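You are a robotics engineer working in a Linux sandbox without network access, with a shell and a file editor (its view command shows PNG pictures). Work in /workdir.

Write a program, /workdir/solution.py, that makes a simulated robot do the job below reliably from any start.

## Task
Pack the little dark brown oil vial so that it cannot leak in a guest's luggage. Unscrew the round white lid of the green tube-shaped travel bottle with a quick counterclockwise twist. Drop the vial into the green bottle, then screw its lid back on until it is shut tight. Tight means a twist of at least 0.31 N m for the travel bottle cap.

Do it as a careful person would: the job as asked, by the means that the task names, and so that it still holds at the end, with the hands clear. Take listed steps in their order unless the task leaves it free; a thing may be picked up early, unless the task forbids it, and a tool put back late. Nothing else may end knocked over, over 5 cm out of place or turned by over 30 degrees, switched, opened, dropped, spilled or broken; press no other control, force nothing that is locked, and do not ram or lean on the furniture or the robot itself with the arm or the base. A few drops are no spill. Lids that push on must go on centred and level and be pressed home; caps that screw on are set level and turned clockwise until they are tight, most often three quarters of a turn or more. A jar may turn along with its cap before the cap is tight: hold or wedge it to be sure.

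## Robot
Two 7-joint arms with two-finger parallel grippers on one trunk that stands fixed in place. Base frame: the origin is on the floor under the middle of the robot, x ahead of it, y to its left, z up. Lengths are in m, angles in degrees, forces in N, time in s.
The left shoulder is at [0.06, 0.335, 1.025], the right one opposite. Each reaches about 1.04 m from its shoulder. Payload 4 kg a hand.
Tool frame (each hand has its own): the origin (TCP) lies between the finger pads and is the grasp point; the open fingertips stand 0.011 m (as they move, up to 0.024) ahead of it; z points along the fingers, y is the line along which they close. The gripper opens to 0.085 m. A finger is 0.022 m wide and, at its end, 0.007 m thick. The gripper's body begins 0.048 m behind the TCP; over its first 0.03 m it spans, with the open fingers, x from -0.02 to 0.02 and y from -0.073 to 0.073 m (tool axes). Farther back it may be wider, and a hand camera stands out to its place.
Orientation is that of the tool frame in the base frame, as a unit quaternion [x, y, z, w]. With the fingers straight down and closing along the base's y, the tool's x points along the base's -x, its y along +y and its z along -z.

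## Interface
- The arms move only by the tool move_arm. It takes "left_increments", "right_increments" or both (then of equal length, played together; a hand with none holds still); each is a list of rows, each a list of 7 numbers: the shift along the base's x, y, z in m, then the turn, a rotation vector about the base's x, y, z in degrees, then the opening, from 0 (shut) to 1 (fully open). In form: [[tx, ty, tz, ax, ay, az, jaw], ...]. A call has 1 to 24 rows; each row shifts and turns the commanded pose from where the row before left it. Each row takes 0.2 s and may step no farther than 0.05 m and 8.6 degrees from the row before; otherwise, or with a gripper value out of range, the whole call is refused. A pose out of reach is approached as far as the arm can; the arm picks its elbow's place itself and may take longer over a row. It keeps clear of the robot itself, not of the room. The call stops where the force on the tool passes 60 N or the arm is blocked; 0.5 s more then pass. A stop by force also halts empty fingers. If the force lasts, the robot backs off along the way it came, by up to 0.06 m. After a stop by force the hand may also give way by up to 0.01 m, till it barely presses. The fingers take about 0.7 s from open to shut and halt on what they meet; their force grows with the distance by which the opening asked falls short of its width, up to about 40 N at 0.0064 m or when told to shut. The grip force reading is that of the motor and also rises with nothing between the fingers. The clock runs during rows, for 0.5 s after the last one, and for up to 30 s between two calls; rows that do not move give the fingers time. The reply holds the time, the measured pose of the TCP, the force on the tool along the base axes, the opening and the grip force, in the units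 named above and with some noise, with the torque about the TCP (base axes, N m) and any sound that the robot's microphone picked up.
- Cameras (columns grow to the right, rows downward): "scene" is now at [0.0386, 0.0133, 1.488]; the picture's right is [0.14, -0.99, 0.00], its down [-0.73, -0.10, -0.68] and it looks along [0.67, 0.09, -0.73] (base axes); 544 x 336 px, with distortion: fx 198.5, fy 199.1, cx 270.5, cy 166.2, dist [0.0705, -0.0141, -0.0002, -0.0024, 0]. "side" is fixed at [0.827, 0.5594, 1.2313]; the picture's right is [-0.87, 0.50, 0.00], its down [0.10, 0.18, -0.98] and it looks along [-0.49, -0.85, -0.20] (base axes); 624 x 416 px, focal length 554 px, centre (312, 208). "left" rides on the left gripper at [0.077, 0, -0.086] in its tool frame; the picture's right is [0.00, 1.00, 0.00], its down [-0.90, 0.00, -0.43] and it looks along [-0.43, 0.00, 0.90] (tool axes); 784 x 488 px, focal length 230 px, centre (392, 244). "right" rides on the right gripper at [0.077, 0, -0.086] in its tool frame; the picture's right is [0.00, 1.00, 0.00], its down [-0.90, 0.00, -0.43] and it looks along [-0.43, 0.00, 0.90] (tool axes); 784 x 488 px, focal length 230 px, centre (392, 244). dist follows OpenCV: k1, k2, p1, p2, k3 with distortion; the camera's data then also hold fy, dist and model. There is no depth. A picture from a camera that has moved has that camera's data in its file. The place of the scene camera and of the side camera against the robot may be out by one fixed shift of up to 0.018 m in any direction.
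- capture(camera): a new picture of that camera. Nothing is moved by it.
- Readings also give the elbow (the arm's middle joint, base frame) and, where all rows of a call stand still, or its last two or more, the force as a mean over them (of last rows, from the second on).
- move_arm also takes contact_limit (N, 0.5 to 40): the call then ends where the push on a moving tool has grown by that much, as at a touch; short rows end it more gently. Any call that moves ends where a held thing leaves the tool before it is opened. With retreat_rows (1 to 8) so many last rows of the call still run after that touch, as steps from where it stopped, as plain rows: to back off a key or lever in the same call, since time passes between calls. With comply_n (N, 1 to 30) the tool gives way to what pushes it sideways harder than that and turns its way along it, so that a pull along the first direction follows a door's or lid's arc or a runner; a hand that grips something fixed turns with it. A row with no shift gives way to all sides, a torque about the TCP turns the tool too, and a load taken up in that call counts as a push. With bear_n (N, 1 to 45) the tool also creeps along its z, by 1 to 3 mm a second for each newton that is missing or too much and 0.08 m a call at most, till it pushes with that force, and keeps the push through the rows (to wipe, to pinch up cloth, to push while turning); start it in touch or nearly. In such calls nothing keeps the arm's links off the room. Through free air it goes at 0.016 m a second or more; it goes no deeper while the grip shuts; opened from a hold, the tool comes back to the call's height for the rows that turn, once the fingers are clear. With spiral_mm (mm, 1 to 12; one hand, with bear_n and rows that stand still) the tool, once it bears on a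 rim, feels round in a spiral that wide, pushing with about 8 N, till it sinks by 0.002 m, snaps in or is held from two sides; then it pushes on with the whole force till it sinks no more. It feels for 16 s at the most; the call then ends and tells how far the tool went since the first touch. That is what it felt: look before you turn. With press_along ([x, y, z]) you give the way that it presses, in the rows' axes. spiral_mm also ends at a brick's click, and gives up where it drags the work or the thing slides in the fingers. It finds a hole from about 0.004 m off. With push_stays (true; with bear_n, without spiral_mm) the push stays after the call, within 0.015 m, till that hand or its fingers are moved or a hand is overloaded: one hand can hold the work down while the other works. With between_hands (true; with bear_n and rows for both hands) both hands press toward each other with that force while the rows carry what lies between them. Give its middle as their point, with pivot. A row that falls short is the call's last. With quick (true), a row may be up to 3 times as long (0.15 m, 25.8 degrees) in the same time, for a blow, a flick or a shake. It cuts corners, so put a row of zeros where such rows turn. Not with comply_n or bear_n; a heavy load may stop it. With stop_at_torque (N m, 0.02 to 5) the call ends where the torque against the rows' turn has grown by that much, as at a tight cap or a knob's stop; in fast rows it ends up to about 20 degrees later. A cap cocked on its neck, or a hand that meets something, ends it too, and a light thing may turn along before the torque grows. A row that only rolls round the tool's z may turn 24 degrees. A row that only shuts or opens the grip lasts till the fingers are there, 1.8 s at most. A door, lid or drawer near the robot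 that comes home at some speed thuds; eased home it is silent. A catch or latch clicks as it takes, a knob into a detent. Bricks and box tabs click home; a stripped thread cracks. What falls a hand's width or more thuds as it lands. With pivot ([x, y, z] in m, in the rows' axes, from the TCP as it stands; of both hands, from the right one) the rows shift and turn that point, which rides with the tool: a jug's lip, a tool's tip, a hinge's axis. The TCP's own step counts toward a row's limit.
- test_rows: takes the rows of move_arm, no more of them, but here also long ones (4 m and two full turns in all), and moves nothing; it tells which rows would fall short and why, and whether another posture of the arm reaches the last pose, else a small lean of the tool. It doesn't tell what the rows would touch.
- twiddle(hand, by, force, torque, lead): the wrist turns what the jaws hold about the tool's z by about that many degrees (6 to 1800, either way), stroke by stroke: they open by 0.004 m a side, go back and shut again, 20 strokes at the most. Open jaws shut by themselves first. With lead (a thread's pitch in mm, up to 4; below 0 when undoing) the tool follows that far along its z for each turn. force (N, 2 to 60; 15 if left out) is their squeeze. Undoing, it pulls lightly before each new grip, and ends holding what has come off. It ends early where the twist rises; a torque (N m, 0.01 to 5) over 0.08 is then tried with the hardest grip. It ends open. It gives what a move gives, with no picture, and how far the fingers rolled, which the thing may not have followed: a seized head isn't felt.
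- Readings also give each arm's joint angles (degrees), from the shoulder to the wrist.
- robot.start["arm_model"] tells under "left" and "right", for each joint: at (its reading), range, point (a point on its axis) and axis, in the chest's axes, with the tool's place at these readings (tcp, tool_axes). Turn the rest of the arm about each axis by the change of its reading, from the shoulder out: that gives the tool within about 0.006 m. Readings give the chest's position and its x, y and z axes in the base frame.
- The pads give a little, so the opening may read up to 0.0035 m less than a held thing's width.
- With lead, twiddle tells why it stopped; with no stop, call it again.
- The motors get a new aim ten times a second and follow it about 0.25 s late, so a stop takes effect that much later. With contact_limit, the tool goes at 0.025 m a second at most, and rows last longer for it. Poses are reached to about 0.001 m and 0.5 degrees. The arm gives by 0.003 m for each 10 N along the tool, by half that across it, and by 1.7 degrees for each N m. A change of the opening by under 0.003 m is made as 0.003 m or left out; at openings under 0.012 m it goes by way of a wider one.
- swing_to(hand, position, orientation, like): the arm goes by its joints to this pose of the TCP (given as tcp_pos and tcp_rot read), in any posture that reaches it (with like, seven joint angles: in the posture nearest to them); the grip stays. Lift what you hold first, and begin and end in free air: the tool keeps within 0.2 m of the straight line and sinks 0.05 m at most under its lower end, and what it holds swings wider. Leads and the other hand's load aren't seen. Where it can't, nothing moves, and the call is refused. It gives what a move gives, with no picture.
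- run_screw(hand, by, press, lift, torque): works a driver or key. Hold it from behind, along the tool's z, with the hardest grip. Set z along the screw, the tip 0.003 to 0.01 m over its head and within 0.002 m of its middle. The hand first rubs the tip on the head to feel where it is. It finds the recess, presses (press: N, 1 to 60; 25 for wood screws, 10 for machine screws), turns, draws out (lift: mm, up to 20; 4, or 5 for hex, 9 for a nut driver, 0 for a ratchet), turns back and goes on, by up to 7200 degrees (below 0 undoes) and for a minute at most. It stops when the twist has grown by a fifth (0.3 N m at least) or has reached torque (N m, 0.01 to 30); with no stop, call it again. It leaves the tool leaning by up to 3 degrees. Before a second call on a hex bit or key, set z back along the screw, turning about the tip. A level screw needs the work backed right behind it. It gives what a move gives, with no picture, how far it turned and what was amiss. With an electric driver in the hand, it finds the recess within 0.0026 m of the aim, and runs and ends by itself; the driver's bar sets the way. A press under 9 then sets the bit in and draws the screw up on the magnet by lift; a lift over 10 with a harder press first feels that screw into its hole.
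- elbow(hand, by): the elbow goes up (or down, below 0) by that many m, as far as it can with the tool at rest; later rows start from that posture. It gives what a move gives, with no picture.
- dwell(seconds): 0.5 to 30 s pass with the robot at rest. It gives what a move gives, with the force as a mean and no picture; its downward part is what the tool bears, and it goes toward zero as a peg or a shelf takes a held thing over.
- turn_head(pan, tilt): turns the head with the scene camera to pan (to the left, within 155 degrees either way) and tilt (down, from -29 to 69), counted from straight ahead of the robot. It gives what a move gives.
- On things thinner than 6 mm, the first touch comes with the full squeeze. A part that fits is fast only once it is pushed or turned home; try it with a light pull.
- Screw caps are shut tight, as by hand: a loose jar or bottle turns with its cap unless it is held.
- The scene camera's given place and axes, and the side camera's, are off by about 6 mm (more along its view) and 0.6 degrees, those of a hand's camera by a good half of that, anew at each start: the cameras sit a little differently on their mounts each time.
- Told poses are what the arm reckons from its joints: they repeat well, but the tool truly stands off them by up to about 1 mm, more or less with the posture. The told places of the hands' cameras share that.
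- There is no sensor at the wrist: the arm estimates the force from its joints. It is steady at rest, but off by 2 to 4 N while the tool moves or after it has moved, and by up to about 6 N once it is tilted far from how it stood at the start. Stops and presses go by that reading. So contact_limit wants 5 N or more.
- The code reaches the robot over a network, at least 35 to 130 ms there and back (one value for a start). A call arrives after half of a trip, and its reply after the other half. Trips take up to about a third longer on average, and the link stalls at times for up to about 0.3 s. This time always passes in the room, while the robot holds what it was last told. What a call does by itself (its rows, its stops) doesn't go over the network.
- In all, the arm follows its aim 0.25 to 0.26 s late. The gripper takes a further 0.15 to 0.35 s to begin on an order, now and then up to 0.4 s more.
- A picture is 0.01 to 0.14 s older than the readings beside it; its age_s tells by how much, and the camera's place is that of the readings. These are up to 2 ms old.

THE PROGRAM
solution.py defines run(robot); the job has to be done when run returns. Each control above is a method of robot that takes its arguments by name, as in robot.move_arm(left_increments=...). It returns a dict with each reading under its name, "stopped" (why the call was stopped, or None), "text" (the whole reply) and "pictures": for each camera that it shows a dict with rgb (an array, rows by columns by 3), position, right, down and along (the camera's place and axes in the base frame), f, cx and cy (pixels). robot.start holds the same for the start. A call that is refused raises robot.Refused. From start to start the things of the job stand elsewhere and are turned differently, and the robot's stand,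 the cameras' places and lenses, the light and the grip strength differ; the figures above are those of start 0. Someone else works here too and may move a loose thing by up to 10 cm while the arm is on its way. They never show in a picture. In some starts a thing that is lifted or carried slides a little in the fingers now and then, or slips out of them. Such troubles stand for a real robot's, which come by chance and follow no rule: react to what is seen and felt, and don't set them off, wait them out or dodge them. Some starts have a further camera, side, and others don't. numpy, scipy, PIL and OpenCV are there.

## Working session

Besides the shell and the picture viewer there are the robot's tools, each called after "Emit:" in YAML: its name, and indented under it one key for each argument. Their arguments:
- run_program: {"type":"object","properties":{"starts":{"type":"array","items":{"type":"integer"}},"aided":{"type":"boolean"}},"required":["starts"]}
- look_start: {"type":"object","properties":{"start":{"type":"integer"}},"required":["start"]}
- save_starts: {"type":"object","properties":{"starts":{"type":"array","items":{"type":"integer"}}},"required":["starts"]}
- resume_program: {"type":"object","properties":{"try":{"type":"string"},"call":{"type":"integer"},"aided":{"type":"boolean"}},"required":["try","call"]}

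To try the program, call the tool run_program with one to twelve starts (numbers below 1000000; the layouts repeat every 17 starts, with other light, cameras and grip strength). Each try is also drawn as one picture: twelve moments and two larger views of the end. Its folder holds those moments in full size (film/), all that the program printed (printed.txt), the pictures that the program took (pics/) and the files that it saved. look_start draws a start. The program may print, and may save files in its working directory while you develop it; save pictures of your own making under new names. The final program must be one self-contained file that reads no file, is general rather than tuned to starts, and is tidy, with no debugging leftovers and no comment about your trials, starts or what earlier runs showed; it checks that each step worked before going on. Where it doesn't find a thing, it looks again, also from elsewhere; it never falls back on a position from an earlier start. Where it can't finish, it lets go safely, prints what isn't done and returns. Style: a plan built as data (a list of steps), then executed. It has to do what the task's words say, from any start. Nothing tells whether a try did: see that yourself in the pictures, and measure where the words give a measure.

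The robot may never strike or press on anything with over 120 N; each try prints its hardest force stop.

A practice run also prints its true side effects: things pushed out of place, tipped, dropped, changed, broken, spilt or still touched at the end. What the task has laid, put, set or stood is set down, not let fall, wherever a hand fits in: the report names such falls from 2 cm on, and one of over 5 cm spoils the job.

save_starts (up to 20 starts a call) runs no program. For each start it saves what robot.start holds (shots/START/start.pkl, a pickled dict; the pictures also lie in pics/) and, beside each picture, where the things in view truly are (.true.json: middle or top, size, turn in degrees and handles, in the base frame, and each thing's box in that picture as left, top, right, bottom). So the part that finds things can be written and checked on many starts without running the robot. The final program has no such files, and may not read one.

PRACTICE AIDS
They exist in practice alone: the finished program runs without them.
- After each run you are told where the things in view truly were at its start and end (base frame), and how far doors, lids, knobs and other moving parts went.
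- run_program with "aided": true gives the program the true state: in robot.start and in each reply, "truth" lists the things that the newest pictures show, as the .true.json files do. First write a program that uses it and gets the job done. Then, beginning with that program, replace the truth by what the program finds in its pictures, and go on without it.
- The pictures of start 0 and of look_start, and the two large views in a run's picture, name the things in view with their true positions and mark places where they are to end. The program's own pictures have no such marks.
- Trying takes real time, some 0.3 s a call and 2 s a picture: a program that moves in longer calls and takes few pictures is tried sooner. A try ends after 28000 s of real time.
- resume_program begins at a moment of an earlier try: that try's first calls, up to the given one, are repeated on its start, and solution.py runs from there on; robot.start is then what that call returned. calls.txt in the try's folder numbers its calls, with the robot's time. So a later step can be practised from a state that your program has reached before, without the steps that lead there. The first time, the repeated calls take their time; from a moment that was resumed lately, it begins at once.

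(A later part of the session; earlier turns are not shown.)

```bash
cd /workdir && cat build.sh && wc -l src/* && cat src/a_head.py src/b_vision.py
```

```text
#!/bin/bash
# build.sh [extra dev files]: no argument builds the final program
cd /workdir; cat src/a_head.py src/b_vision.py src/c_hand.py src/d_job.py "$@" > solution.py; python -m pyflakes solution.py 2>/dev/null; python -c "import solution"; wc -l solution.py
  171 src/a_head.py
  267 src/b_vision.py
  156 src/c_hand.py
  560 src/d_job.py
    6 src/f1.py
   10 src/f_base.py
   60 src/z_dev.py
 1230 total
"""Pack the oil vial into the green travel bottle and screw the lid on tight.

The left hand holds the bottle by its side, the right hand handles lid and vial from above.
Things are found by fitting their outlines to the pictures of the two hand cameras.
Lengths are in m, angles in degrees, places in the base frame.
"""
from dataclasses import dataclass, field, replace
from itertools import product
from typing import Callable

import cv2
import numpy as np
from scipy.ndimage import binary_opening, map_coordinates
from scipy.spatial import cKDTree
from scipy.spatial.transform import Rotation
from scipy.stats import theilslopes

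UP = np.array([0.0, 0.0, 1.0])


class Trouble(Exception):
    """A step did not work out; the scene has to be looked at anew."""


def expect(condition, trouble):
    if not condition:
        raise Trouble(trouble)


# ---------------------------------------------------------------- geometry

def norm(vectors):
    return np.linalg.norm(vectors, axis=-1)


def unit(vectors):
    return vectors / (norm(vectors)[..., None] + 1e-12)


def apart(a, b):
    """Distance as seen from above."""
    return norm(np.asarray(a)[..., :2] - np.asarray(b)[..., :2])


def heading(azimuth):
    return np.array([np.cos(np.radians(azimuth)), np.sin(np.radians(azimuth)), 0.0])


def bearing(vector):
    return float(np.degrees(np.arctan2(vector[1], vector[0])))


def nearest_angle(angle, to):
    return to + (angle - to + 180) % 360 - 180


def at_height(point, z):
    return np.array([point[0], point[1], z])


def between(start, end, count):
    """Evenly spaced points from start to end, or to each of many ends."""
    return np.linspace(np.broadcast_to(start, np.shape(end)), end, count)


@dataclass(frozen=True)
class Pose:
    """A hand with its fingers toward azimuth, dipped by tilt and closing level.

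    point is where the spot hold of the tool frame lies; it may also be many points at once.
    """
    point: np.ndarray
    azimuth: float
    tilt: float
    hold: np.ndarray = field(default_factory=lambda: np.zeros(3))

    @property
    def axes(self):
        level, dip = heading(self.azimuth), np.radians(self.tilt)
        x, z = level * np.sin(dip) + UP * np.cos(dip), level * np.cos(dip) - UP * np.sin(dip)
        return np.column_stack([x, np.cross(z, x), z])

    @property
    def tcp(self):
        return self.point - self.axes @ self.hold

    def at(self, point):
        return replace(self, point=point)

    def raised(self, by):
        return self.at(self.point + by * UP)

    def backed(self, by):
        return self.at(self.point - by * self.axes[:, 2])


def finger_reach(opening):
    """How far the fingertips stand ahead of the TCP."""
    return float(np.interp(opening, [0, 0.02, 0.04, 0.06, 0.085], [0.0245, 0.024, 0.022, 0.0185, 0.011]))


# ---------------------------------------------------------------- things

@dataclass(frozen=True)
class Look:
    """How a round thing shows in pictures: in which layer it stands out, and with which outlines.

    A shape is a profile of (height over the middle, radius) pairs, turned about the axis.
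    """
    layer: str
    shapes: tuple
    with_ends: bool = True
    weight: float = 1.0


@dataclass(frozen=True)
class Kind:
    name: str
    radius: float
    height: float
    least_score: float
    upright: Look
    lying: Look = None
    upturned: Look = None

    def look(self, axis):
        return (self.upturned if axis[2] < -0.5 else self.lying if axis[2] < 0.5 else None) or self.upright


LID_SIDE = ((-0.007, 0.02), (0.007, 0.02))
LID_TOP = ((0.007, 0.02), (0.007, 0.02))
LID_HOLLOW = ((-0.007, 0.0168), (-0.007, 0.0168))
VIAL_PROFILE = ((-0.032, 0.012), (0.01, 0.012), (0.016, 0.009), (0.03, 0.009))
BOTTLE_CORE = ((-0.044, 0.017), (0.0485, 0.017))

BOTTLE = Kind("bottle", 0.021, 0.097, 0.23, Look("green", (BOTTLE_CORE,)))
VIAL = Kind("vial", 0.012, 0.062, 0.27, Look("dark", (VIAL_PROFILE,)))
LID = Kind("lid", 0.0203, 0.014, 0.4, Look("white", (LID_SIDE, LID_TOP)),
           lying=Look("white", (LID_SIDE,), with_ends=False), upturned=Look("dark", (LID_HOLLOW,)))

LID_OVER_MIDDLE = 0.0455  # from the bottle's middle to that of its shut lid
VIAL_UNDER_MIDDLE = 0.0135  # from the bottle's middle to that of the vial inside


@dataclass(frozen=True)
class Thing:
    kind: Kind
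    centre: np.ndarray
    axis: np.ndarray
    score: float = 1.0

    @property
    def seen(self):
        return self.score >= self.kind.least_score

    @property
    def lying(self):
        return abs(self.axis[2]) < 0.5

    @property
    def half_height(self):
        return self.kind.radius if self.lying else self.kind.height / 2

    def surface(self, spacing=0.01):
        across = unit(np.cross(self.axis, [0.3, 0.5, 0.8]))
        turns = np.linspace(0, 2 * np.pi, 3 + int(6 * self.kind.radius / spacing), endpoint=False)
        spokes = Rotation.from_rotvec(np.outer(turns, self.axis)).apply(across)
        spine = self.centre + np.outer(np.linspace(-0.5, 0.5, 2 + int(self.kind.height / spacing)), self.axis) * self.kind.height
        return np.vstack([spine, *(spine + spoke * self.kind.radius for spoke in spokes)])


# ---------------------------------------------------------------- vision

# Edges of a finger pad's dark face: start, end and a step outward (tool axes, y from the face).
PAD_EDGES = [((0.009, 0.002, 0.011), (0.009, 0.006, 0.011), (0, 0, 0.001)),
             ((0.007, 0.0005, 0.011), (-0.008, 0.0005, 0.011), (0, -0.001, 0)),
             ((-0.011, 0.0005, 0.006), (-0.011, 0.0005, -0.019), (0, -0.001, 0)),
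             ((0.011, 0.0015, 0.006), (0.011, 0.0015, -0.019), (0, 0.001, 0))]

LEVEL = np.diag([0.004, 0.004, 0.0])
FREE = np.diag([0.004, 0.004, 0.003])


class View:
    """A hand camera's picture, split into layers in which one unit is a clear edge."""

    def __init__(self, picture, tcp, axes, opening, mount_error):
        self.picture, self.tcp, self.axes, self.opening = picture, tcp, axes, opening
        self.eye = np.array(picture["position"]) + axes @ mount_error
        self.camera = np.array([picture["right"], picture["down"], picture["along"]])
        self.focal, self.middle = picture["f"], np.array([picture["cx"], picture["cy"]])
        self.rgb = cv2.GaussianBlur(picture["rgb"].astype(np.float32), (0, 0), 0.7)
        red, green, blue = np.moveaxis(self.rgb, -1, 0)
        tint = 24 * (green - np.maximum(0.7 * red + 0.3 * blue, blue)) / (green + 30)
        self.layers = {"green": 1.5 * np.maximum(tint - 0.3, 0),
                       "white": (blue - 0.25 * red) / 25,
                       "dark": -(red + green) / 90}
        self.hidden = self.hand_mask()

    def project(self, points):
        local = (points - self.eye) @ self.camera.T
        return self.middle + self.focal * local[..., :2] / np.maximum(local[..., 2:], 1e-3)

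    def hand_mask(self):
        """Pixels that show the camera's own gripper."""
        mask = np.zeros(self.rgb.shape[:2], np.uint8)
        inner = self.opening / 2
        tip = finger_reach(self.opening)
        boxes = [((-0.02, 0.02), (-0.05, 0.05), (-0.09, -0.05))]
        for side in (-1, 1):
            boxes += [((-0.011, 0.011), (side * inner, side * (inner + 0.011)), (tip - 0.04, tip)),
                      ((-0.014, 0.02), (side * inner, side * (inner + 0.04)), (-0.075, tip - 0.037))]
        for box in boxes:
            corners = self.project(self.tcp + np.array(list(product(*box))) @ self.axes.T)
            cv2.fillConvexPoly(mask, cv2.convexHull(corners.round().astype(np.int32)), 1)
        return mask

    def sample(self, image, pixels, outside=np.nan):
        return map_coordinates(image, [pixels[..., 1], pixels[..., 0]], order=1, cval=outside)

    def shows(self, points):
        return self.sample(self.hidden, self.project(points), outside=1) == 0

    def edge(self, layer, pixels, outward):
        """How clearly the layer falls off across these pixels, from -1 to 1; 0 outside the picture."""
        image = self.layers[layer]
        step = self.sample(image, pixels - outward) - self.sample(image, pixels + outward)
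        return np.nan_to_num(step / (np.abs(step) + 1))

    def outline(self, shape, centres, axes, with_ends=True):
        """Pixels round the silhouettes of a shape in many poses: (pose, point, 2)."""
        (low, low_radius), (high, high_radius) = shape[0], shape[-1]
        to_eye = self.eye - centres
        above = np.sum(to_eye * axes, axis=1, keepdims=True)
        across = to_eye - above * axes
        flank = np.arccos(np.minimum(low_radius / (norm(across)[:, None] + 1e-9), 1))
        arc = np.linspace(0, 1, 11)
        rungs = np.linspace(low, high, 2 + int((high - low) / 0.008))[1:-1]
        widths = np.interp(rungs, *zip(*shape))
        round_top, round_bottom = (2 * np.pi * with_ends * in_sight for in_sight in (above > high, above < low))
        angle = np.hstack([flank + arc * (round_top - 2 * flank), -flank + 0 * rungs,
                           -flank + arc * (2 * flank - round_bottom), flank + 0 * rungs])
        height = np.r_[high + 0 * arc, rungs[::-1], low + 0 * arc, rungs][:, None]
        radius = np.r_[high_radius + 0 * arc, widths[::-1], low_radius + 0 * arc, widths][:, None]
        front = unit(across)[:, None]
        spoke = np.cos(angle)[..., None] * front + np.sin(angle)[..., None] * np.cross(axes[:, None], front)
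        return self.project(centres[:, None] + height * axes[:, None] + radius * spoke)

    def hide(self, thing, margin=0.008):
        """Disregard the pixels of this thing from now on."""
        half, radius = thing.kind.height / 2 + margin, thing.kind.radius + margin
        pixels = self.outline(((-half, radius), (half, radius)), thing.centre[None], thing.axis[None])
        cv2.fillConvexPoly(self.hidden, cv2.convexHull(np.clip(pixels[0], -5000, 5000).astype(np.int32)), 1)

    def match(self, kind, centres, axes, slack):
        """How well the picture shows the kind's outline in these poses, to within slack (m)."""
        gap = np.maximum(1.2, self.focal * slack / norm(centres - self.eye))[:, None, None]
        look, total, length = kind.look(axes[0]), 0, 0
        for shape in look.shapes:
            pixels = self.outline(shape, centres, axes, look.with_ends)
            chord = np.roll(pixels, -1, axis=1) - np.roll(pixels, 1, axis=1)
            outward = unit(chord[..., ::-1] * [1, -1])
            outward *= np.sign(np.sum(outward * (pixels - pixels.mean(1, keepdims=True)), axis=(1, 2), keepdims=True))
            in_sight = self.sample(self.hidden, pixels - gap * outward, outside=1) == 0
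            total = total + np.sum(self.edge(look.layer, pixels, gap * outward) * in_sight * norm(chord), axis=1)
            length = length + np.sum(norm(chord), axis=1)
        return look.weight * total / length

    def stands_out(self, kind, centres, axis):
        """A quick, rough sign of the kind at these places: how much they differ from what is round them."""
        layer, spokes = self.layers[kind.look(axis).layer], np.array([heading(a) for a in range(0, 360, 60)])
        inner, outer = (self.sample(layer, self.project(centres[:, None] + radius * spokes)).mean(axis=1)
                        for radius in (0.6 * kind.radius, kind.radius + 0.015))
        return np.nan_to_num(inner - outer)

    def bare_top(self, on_top):
        """Mask of the pixels that show the bare counter, of whose top these points are a sample."""
        red, green, blue = np.moveaxis(self.rgb, -1, 0)
        warmth, hue = (red - blue) / (red + 1), (green - blue) / np.maximum(red - blue, 1)
        pixels = self.project(on_top[self.shows(on_top)])
        usual_green, usual_warmth, usual_hue = (np.median(self.sample(image, pixels)) for image in (green, warmth, hue))
        bare = (green > 0.68 * usual_green) & (warmth > 0.35 * usual_warmth) & (hue > min(usual_hue, 0.6) - 0.2) & (hue < 1.1)
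        return cv2.erode((bare & (self.hidden == 0)).astype(np.uint8), np.ones((3, 3)))


def best_two(scores):
    return np.sort(scores, axis=0)[-2:].mean(axis=0)


def match(kind, views, centres, axes, slack):
    """Outline score in the two views that agree best."""
    return best_two([view.match(kind, centres, axes, slack) for view in views])


def maximise(score, spread, rounds=10):
    """Cross-entropy search about zero; score(samples, scale) rates many samples at once."""
    random = np.random.default_rng(0)
    best = np.zeros(len(spread))
    for scale in 0.65 ** np.arange(rounds):
        samples = best + random.normal(size=(150, len(spread))) * spread * scale
        best = samples[np.argsort(score(samples, scale))[-6:]].mean(axis=0)
    return best


def fit(kind, views, centre, axis=UP, shifts=LEVEL, turn=0 * UP):
    """Refine a pose by about the three shifts and the turn (a rotation vector) given."""
    def poses(samples):
        return centre + samples[:, :3] @ shifts, Rotation.from_rotvec(samples[:, 3:] * turn, degrees=True).apply(axis)

    def score(samples, scale):
        return match(kind, views, *poses(samples), min(np.abs(shifts).max() * scale, 0.005))

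    centres, axes = poses(maximise(score, np.ones(4))[None])
    return Thing(kind, centres[0], axes[0], float(match(kind, views, centres, axes, 0.002)[0]))


def search(kind, views, places, axes=(UP,), earlier=()):
    """The best sighting of a thing whose middle is near one of these places and whose axis is near one of these.

    What earlier views showed there already is some look-alike, and is discounted.
    """
    def look_alike(centres, axis, slack):
        if not earlier:
            return np.zeros(len(centres))
        return 0.8 * np.maximum(match(kind, earlier, centres, np.tile(axis, (len(centres), 1)), slack), 0)

    places = places[np.argsort(best_two([view.stands_out(kind, places, axes[0]) for view in views]))[-1500:]]
    scores = np.array([match(kind, views, places, np.tile(axis, (len(places), 1)), 0.005) - look_alike(places, axis, 0.005)
                       for axis in axes])
    sightings = []
    for _ in range(3):
        turn, place = np.unravel_index(np.argmax(scores), scores.shape)
        found = fit(kind, views, places[place], axes[turn], turn=10 * UP)
        sightings.append(replace(found, score=found.score - look_alike(found.centre[None], found.axis, 0.002)[0]))
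        scores[:, apart(places, places[place]) < 0.02] = -1
    return max(sightings, key=lambda sighting: sighting.score)


def mount_error(views):
    """How far the camera truly sits from its told place (tool axes), judged by the wide open finger pads."""
    def score(errors, scale):
        total = 0
        for view, side, (start, end, out) in product(views, (-1, 1), PAD_EDGES):
            points = (np.linspace(start, end, 8) + [0, view.opening / 2, 0]) * [1, side, 1]
            pixels, beside = (view.project(view.tcp + (points + shift - errors[:, None]) @ view.axes.T)
                              for shift in (0, np.multiply(out, [1, side, 1])))
            outward = unit((pixels[:, -1:] - pixels[:, :1])[..., ::-1] * [1, -1])
            outward *= np.sign(np.sum(outward * (beside - pixels), axis=(1, 2), keepdims=True))
            total = total + view.edge("dark", pixels, outward * max(1.2, 8 * scale)).mean(axis=1)
        return total

    return maximise(score, np.full(3, 0.004), rounds=12)


class Counter:
    """The counter top: its height, its front edge, and the clutter that stands on it."""

    def __init__(self, views, top):
        self.views, self.top = views, top
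        self.xs, self.ys = np.arange(0.3, 0.95, 0.005), np.arange(-0.65, 0.55, 0.005)
        self.cells = np.stack(np.meshgrid(self.xs, self.ys, 0.0, indexing="ij"), -1)[:, :, 0]
        middle = self.cells[apart(self.cells, (0.68, 0.0)) < 0.16] + top * UP
        self.bare = [view.bare_top(middle) for view in views]
        ahead = np.abs(self.ys) < 0.25
        step = np.cumsum(self.empty(self.cells[:, ahead] + top * UP), axis=0)
        step = step[20:] - 2 * step[10:-10] + step[:-20]
        self.slope, self.front = theilslopes(self.xs[10 + np.argmax(step, axis=0)], self.ys[ahead])[:2]
        self.clutter = None

    def empty(self, points):
        """Whether most of the views that have these points in sight see the bare top through them."""
        bare = sum(view.shows(points) * view.sample(mask, view.project(points), outside=0)
                   for view, mask in zip(self.views, self.bare))
        return 2 * bare >= sum(view.shows(points).astype(int) for view in self.views)

    def map_clutter(self, things):
        """Collect points all over whatever stands on the top besides these things."""
        for view, thing in product(self.views, things):
            view.hide(thing)
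        levels = self.cells + (self.top + np.arange(0, 0.13, 0.01))[:, None, None, None] * UP
        filled = np.cumprod(~self.empty(levels), axis=0).astype(bool)
        feet = filled[0] & (self.inland(self.cells) > 0.02)
        for thing in things:
            feet &= apart(self.cells, thing.centre) > 0.045
        self.clutter = levels[filled & binary_opening(feet, np.ones((3, 3)))]

    def inland(self, points):
        """How far behind the front edge these points lie."""
        return points[..., 0] - self.front - self.slope * points[..., 1]

    def places(self, height, near=None):
        """Places at a height over the top: all of them, or those close to a point."""
        chosen = self.inland(self.cells) > -0.005 if near is None else apart(self.cells, near) < 0.03
        return self.cells[chosen] + (self.top + height) * UP

    def work_places(self, height):
        """Places to choose from for putting something down."""
        cells = self.cells[::2, ::4]
        return cells[(self.inland(cells) > 0.045) & (cells[..., 0] < 0.72) & (np.abs(cells[..., 1] + 0.17) < 0.33)] \
            + (self.top + height) * UP

    def sightings(self, kind, views):
        """The best sighting of a thing in each of its postures; till the clutter is known, a lying one is doubted."""
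        earlier, trust = ((), 0.55) if self.clutter is None else (self.views, 0.95)
        lying = search(kind, views, self.places(kind.radius), [heading(a) for a in range(0, 360, 20)], earlier)
        standing = [search(kind, views, self.places(kind.height / 2), [axis], earlier)
                    for axis in ((UP, -UP) if kind.upturned else (UP,))]
        return [*standing, replace(lying, score=trust * lying.score)]

    def find(self, kind, views):
        found = max(self.sightings(kind, views), key=lambda sighting: sighting.score)
        if kind is LID and found.lying:
            ends = found.axis, -found.axis
            found = replace(found, axis=min(ends, key=lambda end: darkness(found.centre + end * LID.height / 2, end, views)))
        return found

    def find_bottle(self, views):
        """The bottle, and the sighting of a lid on it, which hides part of the green and so counts in its favour."""
        bottles = self.sightings(BOTTLE, views)
        bottles += [replace(bottle, axis=-bottle.axis) for bottle in bottles if bottle.lying]
        return max(((bottle, lid_of(bottle, views)) for bottle in bottles),
                   key=lambda pair: pair[0].score * (1 + pair[1].seen * pair[1].score))


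def darkness(point, normal, views):
    """How dark a surface is in the view that faces it best."""
    view = max(views, key=lambda view: view.shows(point[None])[0] * unit(view.eye - point) @ normal)
    return view.sample(view.layers["dark"], view.project(point[None]), outside=0)[0]


def lid_of(bottle, views):
    return fit(LID, views, bottle.centre + bottle.axis * (LID_OVER_MIDDLE + 0.002), bottle.axis, FREE)


def vial_inside(bottle, views):
    return fit(VIAL, views, bottle.centre - bottle.axis * VIAL_UNDER_MIDDLE, bottle.axis, 0.7 * LEVEL)
```

```bash
cd /workdir && cat src/c_hand.py
```

```text
# ---------------------------------------------------------------- hands

SHOULDERS = {"left": np.array([0.06, 0.335, 1.025]), "right": np.array([0.06, -0.335, 1.025])}
WIDE_OPEN = 0.085
WRIST_BEHIND_TCP = 0.31
ROLL_RANGE = 150  # how far a hand that points down rolls either way from facing away from its shoulder
TOUCH = 7


def hand_spheres(pose, opening, load=None):
    """Centres and radii of spheres that cover a hand and what it carries."""
    half, tip = opening / 2, finger_reach(opening)
    finger = [(x, half + 0.0035, tip - back, 0.0055) for x in (-0.006, 0.006) for back in (0.005, 0.02)]
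    finger += [(0, half + 0.01, tip - 0.04, 0.014), (0, 0.6 * half + 0.029, -0.06, 0.02), (0.075, 0.012, -0.1, 0.025)]
    spheres = np.array([(x, side * y, z, radius) for x, y, z, radius in finger for side in (-1, 1)]
                       + [(0, 0, -0.07, 0.022)] + [(0, 0, z, 0.046) for z in (-0.115, -0.17, -0.24, -0.31)])
    offsets, radii = (spheres[:, :3] - pose.hold) @ pose.axes.T, spheres[:, 3]
    if load:
        shell = load.surface(spacing=0.025) - load.centre
        offsets, radii = np.vstack([offsets, shell]), np.r_[radii, np.zeros(len(shell))]
    return pose.point[..., None, :] + offsets, radii


def room(obstacles, spheres):
    """The least gap between the spheres and a tree of points, counted up to 0.03."""
    centres, radii = spheres
    return np.minimum((obstacles.query(centres, distance_upper_bound=0.08)[0] - radii).min(axis=-1), 0.03)


def gap_from_above(spheres, point):
    centres, radii = spheres
    return (apart(centres, point) - radii).min(axis=-1)


class Hand:
    def __init__(self, robot, name, readings):
        self.robot, self.name, self.readings = robot, name, readings
        self.shoulder = SHOULDERS[name]
        self.mount_error = np.zeros(3)
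        self.azimuth = None  # counts whole turns too; known after the first swing
        self.jaw = 1.0
        self.hold = np.zeros(3)
        self.load = None
        self.width = 0.0

    @property
    def tcp(self):
        return np.array(self.readings[self.name + "_tcp_pos"])

    @property
    def axes(self):
        return Rotation.from_quat(self.readings[self.name + "_tcp_rot"]).as_matrix()

    @property
    def opening(self):
        return self.readings[self.name + "_opening"]

    @property
    def twist(self):
        return self.readings[self.name + "_ft_torque"][2]

    @property
    def pose(self):
        tilt = np.degrees(np.arctan2(-self.axes[2, 2], self.axes[2, 0]))
        return Pose(self.tcp + self.axes @ self.hold, self.azimuth, tilt, self.hold)

    def is_at(self, pose):
        now = self.pose
        return (np.array_equal(pose.hold, self.hold) and norm(pose.point - now.point) < 0.0015
                and np.hypot(pose.azimuth - now.azimuth, pose.tilt - now.tilt) < 1)

    def facing(self, point):
        return bearing(point - self.shoulder)

    def strain(self, pose):
        """How far the wrist is outside the span from the shoulder in which the arm works well."""
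        span = norm(pose.backed(WRIST_BEHIND_TCP).tcp - self.shoulder)
        return np.maximum(span - 0.685, 0) + 3 * np.maximum(span - 0.72, 0) + 2 * np.maximum(0.29 - span, 0)

    def look(self):
        picture = self.robot.capture(camera=self.name)["pictures"][self.name]
        return View(picture, self.tcp, self.axes, self.opening, self.mount_error)

    def swing(self, pose, like):
        self.readings.update(self.robot.swing_to(hand=self.name, position=pose.tcp.tolist(), like=like,
                                                 orientation=Rotation.from_matrix(pose.axes).as_quat().tolist()))
        expect(norm(self.tcp - pose.tcp) < 0.02, f"the {self.name} arm did not get to its starting pose")
        self.azimuth = pose.azimuth

    def play(self, steps, **options):
        """Run rows of shift and turn; tells why they were stopped, if they were."""
        for first in range(0, len(steps), 24):
            rows = [[*map(float, step), self.jaw] for step in steps[first:first + 24]]
            reply = self.robot.move_arm(**{self.name + "_increments": rows}, **options)
            self.readings.update(reply)
            halfway = self.azimuth + sum(row[5] for row in rows) / 2
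            self.azimuth = nearest_angle(bearing(self.axes[:, 1]) + 90, halfway)
            if self.load and self.opening < self.width - 0.006:
                kind, self.load = self.load.kind, None
                raise Trouble(f"the {kind.name} slipped out of the {self.name} hand")
            if reply["stopped"]:
                return reply["stopped"]
        return None

    def head_for(self, goal, step, **options):
        self.hold = goal.hold
        start = self.pose
        turn = np.hypot(goal.azimuth - start.azimuth, goal.tilt - start.tilt)
        count = int(max(norm(goal.point - start.point) / step, (turn + 1) / 8)) + 1
        way = [Pose(start.point + share * (goal.point - start.point),
                    start.azimuth + share * (goal.azimuth - start.azimuth),
                    start.tilt + share * (goal.tilt - start.tilt), goal.hold) for share in np.linspace(0, 1, count + 1)]
        turns = [Rotation.from_matrix(b.axes @ a.axes.T).as_rotvec(degrees=True) for a, b in zip(way, way[1:])]
        unroll = Rotation.from_matrix(start.axes @ self.axes.T).as_rotvec(degrees=True)
        turns[0] = turns[0] + unroll * min(1.0, 0.5 / (norm(unroll) + 1e-9))
        return self.play(np.hstack([np.diff([pose.tcp for pose in way], axis=0), turns]), **options)

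    def move(self, goal, step=0.025, opening=None):
        jaw = self.jaw if opening is None else min(opening / WIDE_OPEN, 1.0)
        if jaw == self.jaw and self.is_at(goal):
            return
        self.jaw = jaw
        stopped = self.head_for(goal, step)
        if not stopped and norm(self.pose.point - goal.point) > 0.004:
            stopped = self.head_for(goal, min(step, 0.01))
        expect(not stopped and norm(self.pose.point - goal.point) < 0.01, f"the {self.name} hand did not get through")

    def feel(self, goal, step=0.003, force=TOUCH):
        """Move gently; tells whether something was met on the way."""
        return bool(self.head_for(goal, step, contact_limit=force))

    def roll(self, by, rows, rise=0.0, **options):
        return self.play([(0, 0, rise / rows, 0, 0, by / rows)] * rows, **options)

    def rest(self, rows, **options):
        return self.play([(0,) * 6] * rows, **options)

    def grip(self, thing, width):
        self.jaw = 0.0
        self.rest(1)
        expect(abs(self.opening - width) < 0.007, f"the {self.name} hand did not get hold of the {thing.kind.name}")
        self.load, self.width = thing, self.opening

    def release(self, opening):
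        self.load, self.jaw = None, min(opening / WIDE_OPEN, 1.0)
        self.rest(1)

    def set_down(self, pose):
        """Lower the load till it stands, even if it has slid in the fingers."""
        if self.pose.point[2] > pose.point[2] + 0.02:
            self.move(pose.raised(0.014), step=0.015)
        if self.feel(pose.raised(-0.006)) and self.pose.point[2] > pose.point[2] + 0.006:
            self.feel(pose.raised(-0.006))
        expect(self.pose.point[2] < pose.point[2] + 0.015, f"the {self.load.kind.name} does not come down on the counter")
```

```bash
cd /workdir && sed -n 1,300p src/d_job.py
```

```text
# ---------------------------------------------------------------- the job

USUAL_COUNTER_HEIGHT = 0.86
TRAVEL_HEIGHT = 0.15  # over the counter: there the fingers clear all that stands within reach
SIDING = np.array([0.6, -0.3, 0.0])  # before the right shoulder, out of the left hand's way

LEFT_PARKED = Pose(np.array([0.42, 0.36, 1.06]), -50, 25)
LEFT_POSTURE = [-45, 15, 10, 126, 115, -80, -38]
RIGHT_POSTURE = [0, 10, 0, 80, 0, 75, 160]
LOOKOUTS = [Pose(np.array(place), azimuth, tilt) for place, azimuth, tilt in (
    ((0.5, -0.33, 1.15), 160, 105), ((0.5, -0.08, 1.13), 180, 105), ((0.5, 0.08, 1.13), 185, 90),
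    ((0.55, -0.15, 1.15), 0, 60), ((0.55, -0.45, 1.1), 20, 60))]

BOTTLE_TILT = 12
BOTTLE_HOLD = np.array([0.0074, 0.0, 0.0035])
BOTTLE_OPENING = 0.062
BOTTLE_LIFT = 0.014
LID_OPENING = 0.053
TIP_FROM, TIP_TO = 115, 25  # tilts of the right hand for a quarter turn of what it holds

PITCH = 0.004
THREAD_BELOW_RIM = 0.0075  # how far the lid sinks over the neck before it has to be turned
TIGHTENING_TORQUE = 0.6
PROOF_TORQUE = 0.45  # the 0.31 N m asked for, and a margin for the arm's estimate


def grip_width(thing):
    """The vial is taken by its cap where it stands, all else across its full width."""
    return 0.018 if thing.kind is VIAL and not thing.lying else 2 * thing.kind.radius


def open_for(thing):
    return 2 * thing.kind.radius + 0.018


def grasp_from_above(thing, azimuth, tilt):
    """Grasp with the fingertips' lowest corner at a set height, whatever their tilt."""
    corner = -0.009 if thing.lying else {VIAL: 0.017, LID: -0.004, BOTTLE: 0.02}[thing.kind]
    dip, bite = np.radians(tilt), 0.004
    over_middle = corner + bite * np.sin(dip) + 0.011 * abs(np.cos(dip))
    pose = Pose(thing.centre, azimuth, tilt)
    return replace(pose, hold=np.array([0, 0, finger_reach(grip_width(thing)) - bite]) - over_middle * pose.axes[2])


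class Job:
    def __init__(self, robot):
        readings = dict(robot.start)
        self.left, self.right = Hand(robot, "left", readings), Hand(robot, "right", readings)
        self.calibrated = False
        self.counter = None
        self.bottle = None
        self.home = None  # where the bottle was first taken from
        self.loose = {}  # lid and vial, while they are on the counter by themselves
        self.opened = self.lid_on = self.vial_in = self.seated = self.tight = self.finished = False
        self.top_measured = False
        self.screwed = 0.0

    # ------------------------------------------------------------ looking

    def park(self):
        if self.left.azimuth is None or self.right.azimuth is None:
            self.left.swing(LEFT_PARKED, LEFT_POSTURE)
            self.right.swing(LOOKOUTS[0], RIGHT_POSTURE)
        self.park_right()
        self.park_left()

    def calibrate(self):
        self.park()
        views = [self.right.look()]
        self.right.move(LOOKOUTS[1])
        self.right.mount_error = mount_error(views + [self.right.look()])
        self.left.mount_error = mount_error([self.left.look()])
        self.calibrated = True

    def survey(self):
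        self.park()
        views, missing = [self.left.look()], None
        for lookout in LOOKOUTS:
            self.right.move(lookout)
            views.append(self.right.look())
            if len(views) >= 3:
                missing = self.locate(views)
                if not missing:
                    return
        raise Trouble(f"the {missing.name} is nowhere to be seen")

    def locate(self, views):
        """Take in where bottle, lid and vial are; gives the first that is not found."""
        counter = self.counter or Counter(views, USUAL_COUNTER_HEIGHT)
        bottle, lid = counter.find_bottle(views)
        if not bottle.seen:
            return BOTTLE
        loose = {} if lid.seen else {LID: counter.find(LID, views)}
        if not self.vial_in or bottle.lying and loose:
            vial, inside = counter.find(VIAL, views), vial_inside(bottle, views)
            if apart(vial.centre, bottle.centre) > 0.022 and not (self.opened and inside.score > vial.score):
                loose[VIAL] = vial
            elif not (self.opened and inside.seen):
                return VIAL
        for thing in loose.values():
            if not thing.seen:
                return thing.kind
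        self.bottle, self.loose, self.lid_on, self.vial_in = bottle, loose, LID not in loose, VIAL not in loose
        if self.lid_on and not bottle.lying:
            self.note_bottle(lid.centre, counter)
        if loose:
            self.seated = self.tight = False
        if not self.counter:
            counter.map_clutter([self.bottle, *self.loose.values()])
            self.counter = counter
        return None

    def note_bottle(self, place, counter=None):
        self.bottle = replace(self.bottle, centre=at_height(place, (counter or self.counter).top + BOTTLE.height / 2))

    def sight_bottle(self):
        """Look closely at the bottle before the left hand, and go by its lid if that is on."""
        views = [self.left.look()]
        body = search(BOTTLE, views, self.counter.places(BOTTLE.height / 2, near=self.bottle.centre))
        mark = lid_of(body, views) if self.lid_on else body
        expect(body.seen and mark.seen and apart(mark.centre, self.bottle.centre) < 0.015,
               "the bottle is no longer where it was")
        self.note_bottle(mark.centre)

    def look_for_vial_inside(self):
        self.vial_in = vial_inside(self.bottle, [self.left.look()]).seen
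        expect(self.vial_in, "the vial is not seen inside the bottle")

    def sight(self, thing):
        """Look closely at a thing on the counter under the right hand."""
        places = self.counter.places(thing.half_height, near=thing.centre)
        found = search(thing.kind, [self.right.look()], places, [thing.axis])
        expect(found.seen and apart(found.centre, thing.centre) < 0.015, f"the {thing.kind.name} is no longer where it was")
        return found

    def sight_lid(self):
        """Look at the lid on the bottle with both cameras; its height comes from both, its place from above."""
        views = [self.right.look(), self.left.look()]
        lid = fit(LID, views[:1], lid_of(self.bottle, views).centre, shifts=0.4 * LEVEL)
        expect(lid.seen and apart(lid.centre, self.bottle.centre) < 0.01, "the lid is not on the bottle")
        return lid

    # ------------------------------------------------------------ planning

    def obstacles(self, without):
        things = [thing for thing in (self.bottle, *self.loose.values()) if thing.kind is not without]
        points = [self.counter.clutter, *(thing.surface() for thing in things)]
        if self.left.load and without is not BOTTLE:
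            centres, radii = hand_spheres(self.left.pose, self.left.opening)
            points += [centres + radii[:, None] * unit(np.array(way)) for way in product((-1, 0, 1), repeat=3)]
        return cKDTree(np.vstack(points))

    def bottle_grasp(self, azimuth):
        return Pose(self.bottle.centre, azimuth, BOTTLE_TILT, BOTTLE_HOLD)

    def plan_hold(self):
        """The left hand's pose with the bottle where the right hand can work on it, or back home."""
        start, obstacles = self.bottle.centre, self.obstacles(without=BOTTLE)
        sites = np.vstack([start, self.counter.work_places(BOTTLE.height / 2)])
        merit = (1.5 * np.minimum(self.counter.inland(sites), 0.1) - 0.3 * apart(sites, start)
                 - 0.02 * (apart(sites, start) > 0)
                 - 6 * self.right.strain(Pose(sites + UP * (TRAVEL_HEIGHT - BOTTLE.height / 2), 0, 90)))
        if self.tight:
            sites, merit = self.home[None], np.zeros(1)
        options = []
        for azimuth in range(-85, -9, 5):
            grasp = self.bottle_grasp(azimuth)
            way_in = grasp.at(between(grasp.backed(0.11).point, start, 7))
            carry = grasp.at(between(start, sites, 7)[1:]).raised(BOTTLE_LIFT)
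            there = hand_spheres(grasp.at(sites), BOTTLE_OPENING, self.bottle)
            score = (merit - 0.0004 * abs(azimuth + 50)
                     + 12 * min(room(obstacles, hand_spheres(way_in, BOTTLE_OPENING)).min(), 0.015)
                     + 8 * np.minimum(room(obstacles, hand_spheres(carry, BOTTLE_OPENING, self.bottle)).min(axis=0), 0.015)
                     + sum(2 * np.minimum(gap_from_above(there, thing.centre), 0.075) for thing in self.loose.values())
                     - 6 * (self.left.strain(way_in).max() + self.left.strain(grasp.at(sites))))
            options.append((score.max(), grasp.at(sites[np.argmax(score)])))
        return max(options, key=lambda option: option[0])[1]

    def plan_grasp(self, thing):
        """The right hand's best grasp of a thing on the counter; the camera should see it against the top."""
        obstacles, facing = self.obstacles(without=thing.kind), self.right.facing(thing.centre)
        if thing.lying:
            rolls = [nearest_angle(bearing(thing.axis) + half_turn - facing, 0) for half_turn in (0, 180)]
            choices = [(turn, tilt) for turn in rolls for tilt in (90, 65, 115) if abs(turn) <= ROLL_RANGE]
        else:
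            choices = [(turn, tilt) for turn in range(-ROLL_RANGE, ROLL_RANGE + 1, 15) for tilt in (90, 65, 45)
                       if tilt == 90 or abs(turn) <= 60]

        def leeway(grasp):
            way_in = grasp.at(between(grasp.backed(0.05).raised(0.03).point, grasp.point, 5))
            return room(obstacles, hand_spheres(way_in, open_for(thing))).min()

        def merit(grasp):
            backdrop = self.counter.inland(thing.centre - thing.kind.height * heading(grasp.azimuth))
            return (10 * min(leeway(grasp), 0.015) - 6 * self.right.strain(self.aloft(grasp)) + min(backdrop, 0.01)
                    - 0.002 * abs(grasp.tilt - 90) - 0.0001 * abs(grasp.azimuth - facing - ROLL_RANGE))

        grasp = max((grasp_from_above(thing, facing + turn, tilt) for turn, tilt in choices), key=merit)
        expect(self.right.strain(grasp) < 0.1, f"the {thing.kind.name} is out of reach")
        expect(not self.left.load or leeway(grasp) > 0, f"there is no room to take the {thing.kind.name}")
        return grasp

    def plan_place(self, thing, near, stances):
        """A free place near a point where the right hand has room in these poses (their points aside)."""
        places = self.counter.work_places(thing.half_height)
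        obstacles = self.obstacles(without=thing.kind)
        others = cKDTree(obstacles.data[:, :2]).query(places[:, :2])[0]
        score = (2 * np.minimum(others, 0.075) + 1.5 * np.minimum(self.counter.inland(places), 0.1)
                 - 0.6 * apart(places, near)
                 + np.min([10 * np.minimum(room(obstacles, hand_spheres(pose.at(places), open_for(thing), thing)), 0.02)
                           - 6 * self.right.strain(self.aloft(pose.at(places))) for pose in stances], axis=0))
        return places[np.argmax(score)]

    def fallen(self):
        return [thing for thing in (self.bottle, *self.loose.values()) if thing.axis[2] < 0.5]

    def crowded(self):
        """Whether something lies too close to the standing bottle for the right hand to take it."""
        return not self.bottle.lying and any(apart(thing.surface(), self.bottle.centre).min() < 0.036
                                             for thing in self.loose.values())

    def in_the_way(self):
        """Loose things that the carried bottle would hit, or that the left hand would then shut in."""
        site = self.plan_hold()
        way = site.at(between(site.at(self.bottle.centre).backed(0.11).point, self.bottle.centre, 7))
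        carry = site.at(between(self.bottle.centre, site.point, 12)).raised(BOTTLE_LIFT)
        there = hand_spheres(site, BOTTLE_OPENING, self.bottle)
        return [thing for thing in self.loose.values()
                if gap_from_above(there, thing.centre) < 0.05
                or room(cKDTree(thing.surface()), hand_spheres(way, BOTTLE_OPENING)).min() < 0.006
                or room(cKDTree(thing.surface()), hand_spheres(carry, BOTTLE_OPENING, self.bottle)).min() < 0.006]

    # ------------------------------------------------------------ the left hand

    def take_bottle(self, azimuth):
        standoff = self.bottle_grasp(azimuth).backed(0.11)
        self.left.move(standoff.raised(0.1), opening=BOTTLE_OPENING)
        self.left.move(standoff)
        self.sight_bottle()
        self.close_on_bottle(azimuth)
        if self.home is None:
            self.home = self.bottle.centre

    def close_on_bottle(self, azimuth):
        self.left.move(self.bottle_grasp(azimuth).backed(0.05), step=0.015)
        self.sight_bottle()
        self.left.move(self.bottle_grasp(azimuth), step=0.015)
        self.left.grip(self.bottle, 2 * BOTTLE.radius)

    def carry_bottle(self, site):
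        """Set the bottle down at the site, with the open fingers round it."""
        self.left.move(self.left.pose.raised(BOTTLE_LIFT), step=0.004)
        self.left.move(site.raised(BOTTLE_LIFT), step=0.012)
        self.bottle = replace(self.bottle, centre=site.point)
        self.left.set_down(site)
        self.left.release(BOTTLE_OPENING)

    def park_left(self):
        if self.left.load:
            standing = self.left.pose.at(at_height(self.left.pose.point, self.bottle.centre[2]))
            if self.left.pose.point[2] > standing.point[2] + 0.004:
                self.left.feel(standing)
        if self.left.tcp[2] < LEFT_PARKED.point[2] - 0.08:
            self.left.release(BOTTLE_OPENING)
            self.left.move(self.left.pose.backed(0.08), step=0.015)
            self.left.move(self.left.pose.raised(0.1))
        self.left.move(LEFT_PARKED, opening=WIDE_OPEN)

    # ------------------------------------------------------------ the right hand

    def aloft(self, pose):
        """The pose, raised to the travelling height if it is lower."""
        return pose.raised(np.maximum(self.counter.top + TRAVEL_HEIGHT - pose.tcp[..., 2:], 0))

    def travel(self, pose, opening):
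        """Bring the empty right hand to a pose, over the top of everything."""
        if apart(self.right.tcp, pose.tcp) > 0.01 or abs(self.right.azimuth - pose.azimuth) > 10:
            self.right.move(self.aloft(self.right.pose))
            self.right.move(self.aloft(pose), opening=opening)
        self.right.move(pose, opening=opening)

    def fetch(self, thing, grasp):
        """Look, close in, look again, and take hold of a thing on the counter."""
        self.travel(grasp.backed(0.05).raised(0.03), open_for(thing))
        for back in (0.025, 0.0):
            found = self.sight(thing)
            turn = nearest_angle(bearing(found.axis) - bearing(thing.axis), 0) if thing.lying else 0
            thing, grasp = found, replace(grasp, point=found.centre, azimuth=grasp.azimuth + turn)
            self.right.move(grasp.backed(back), step=0.008)
        self.right.grip(thing, grip_width(thing))
        self.loose.pop(thing.kind, None)

    def carry(self, goal):
        """Bring the right hand's load over a goal, no higher than it takes to clear what is on the way."""
        start, obstacles = self.right.pose, self.obstacles(without=self.right.load.kind)
        lowest = max(self.counter.top + self.right.load.half_height + 0.02, goal.point[2])
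        for height in np.arange(lowest, lowest + 0.12, 0.02):
            way = between(at_height(start.point, height), at_height(goal.point, height), 12)[2:]
            if min(room(obstacles, hand_spheres(pose.at(way), self.right.opening, self.right.load)).min()
                   for pose in (start, goal)) > 0.005:
```

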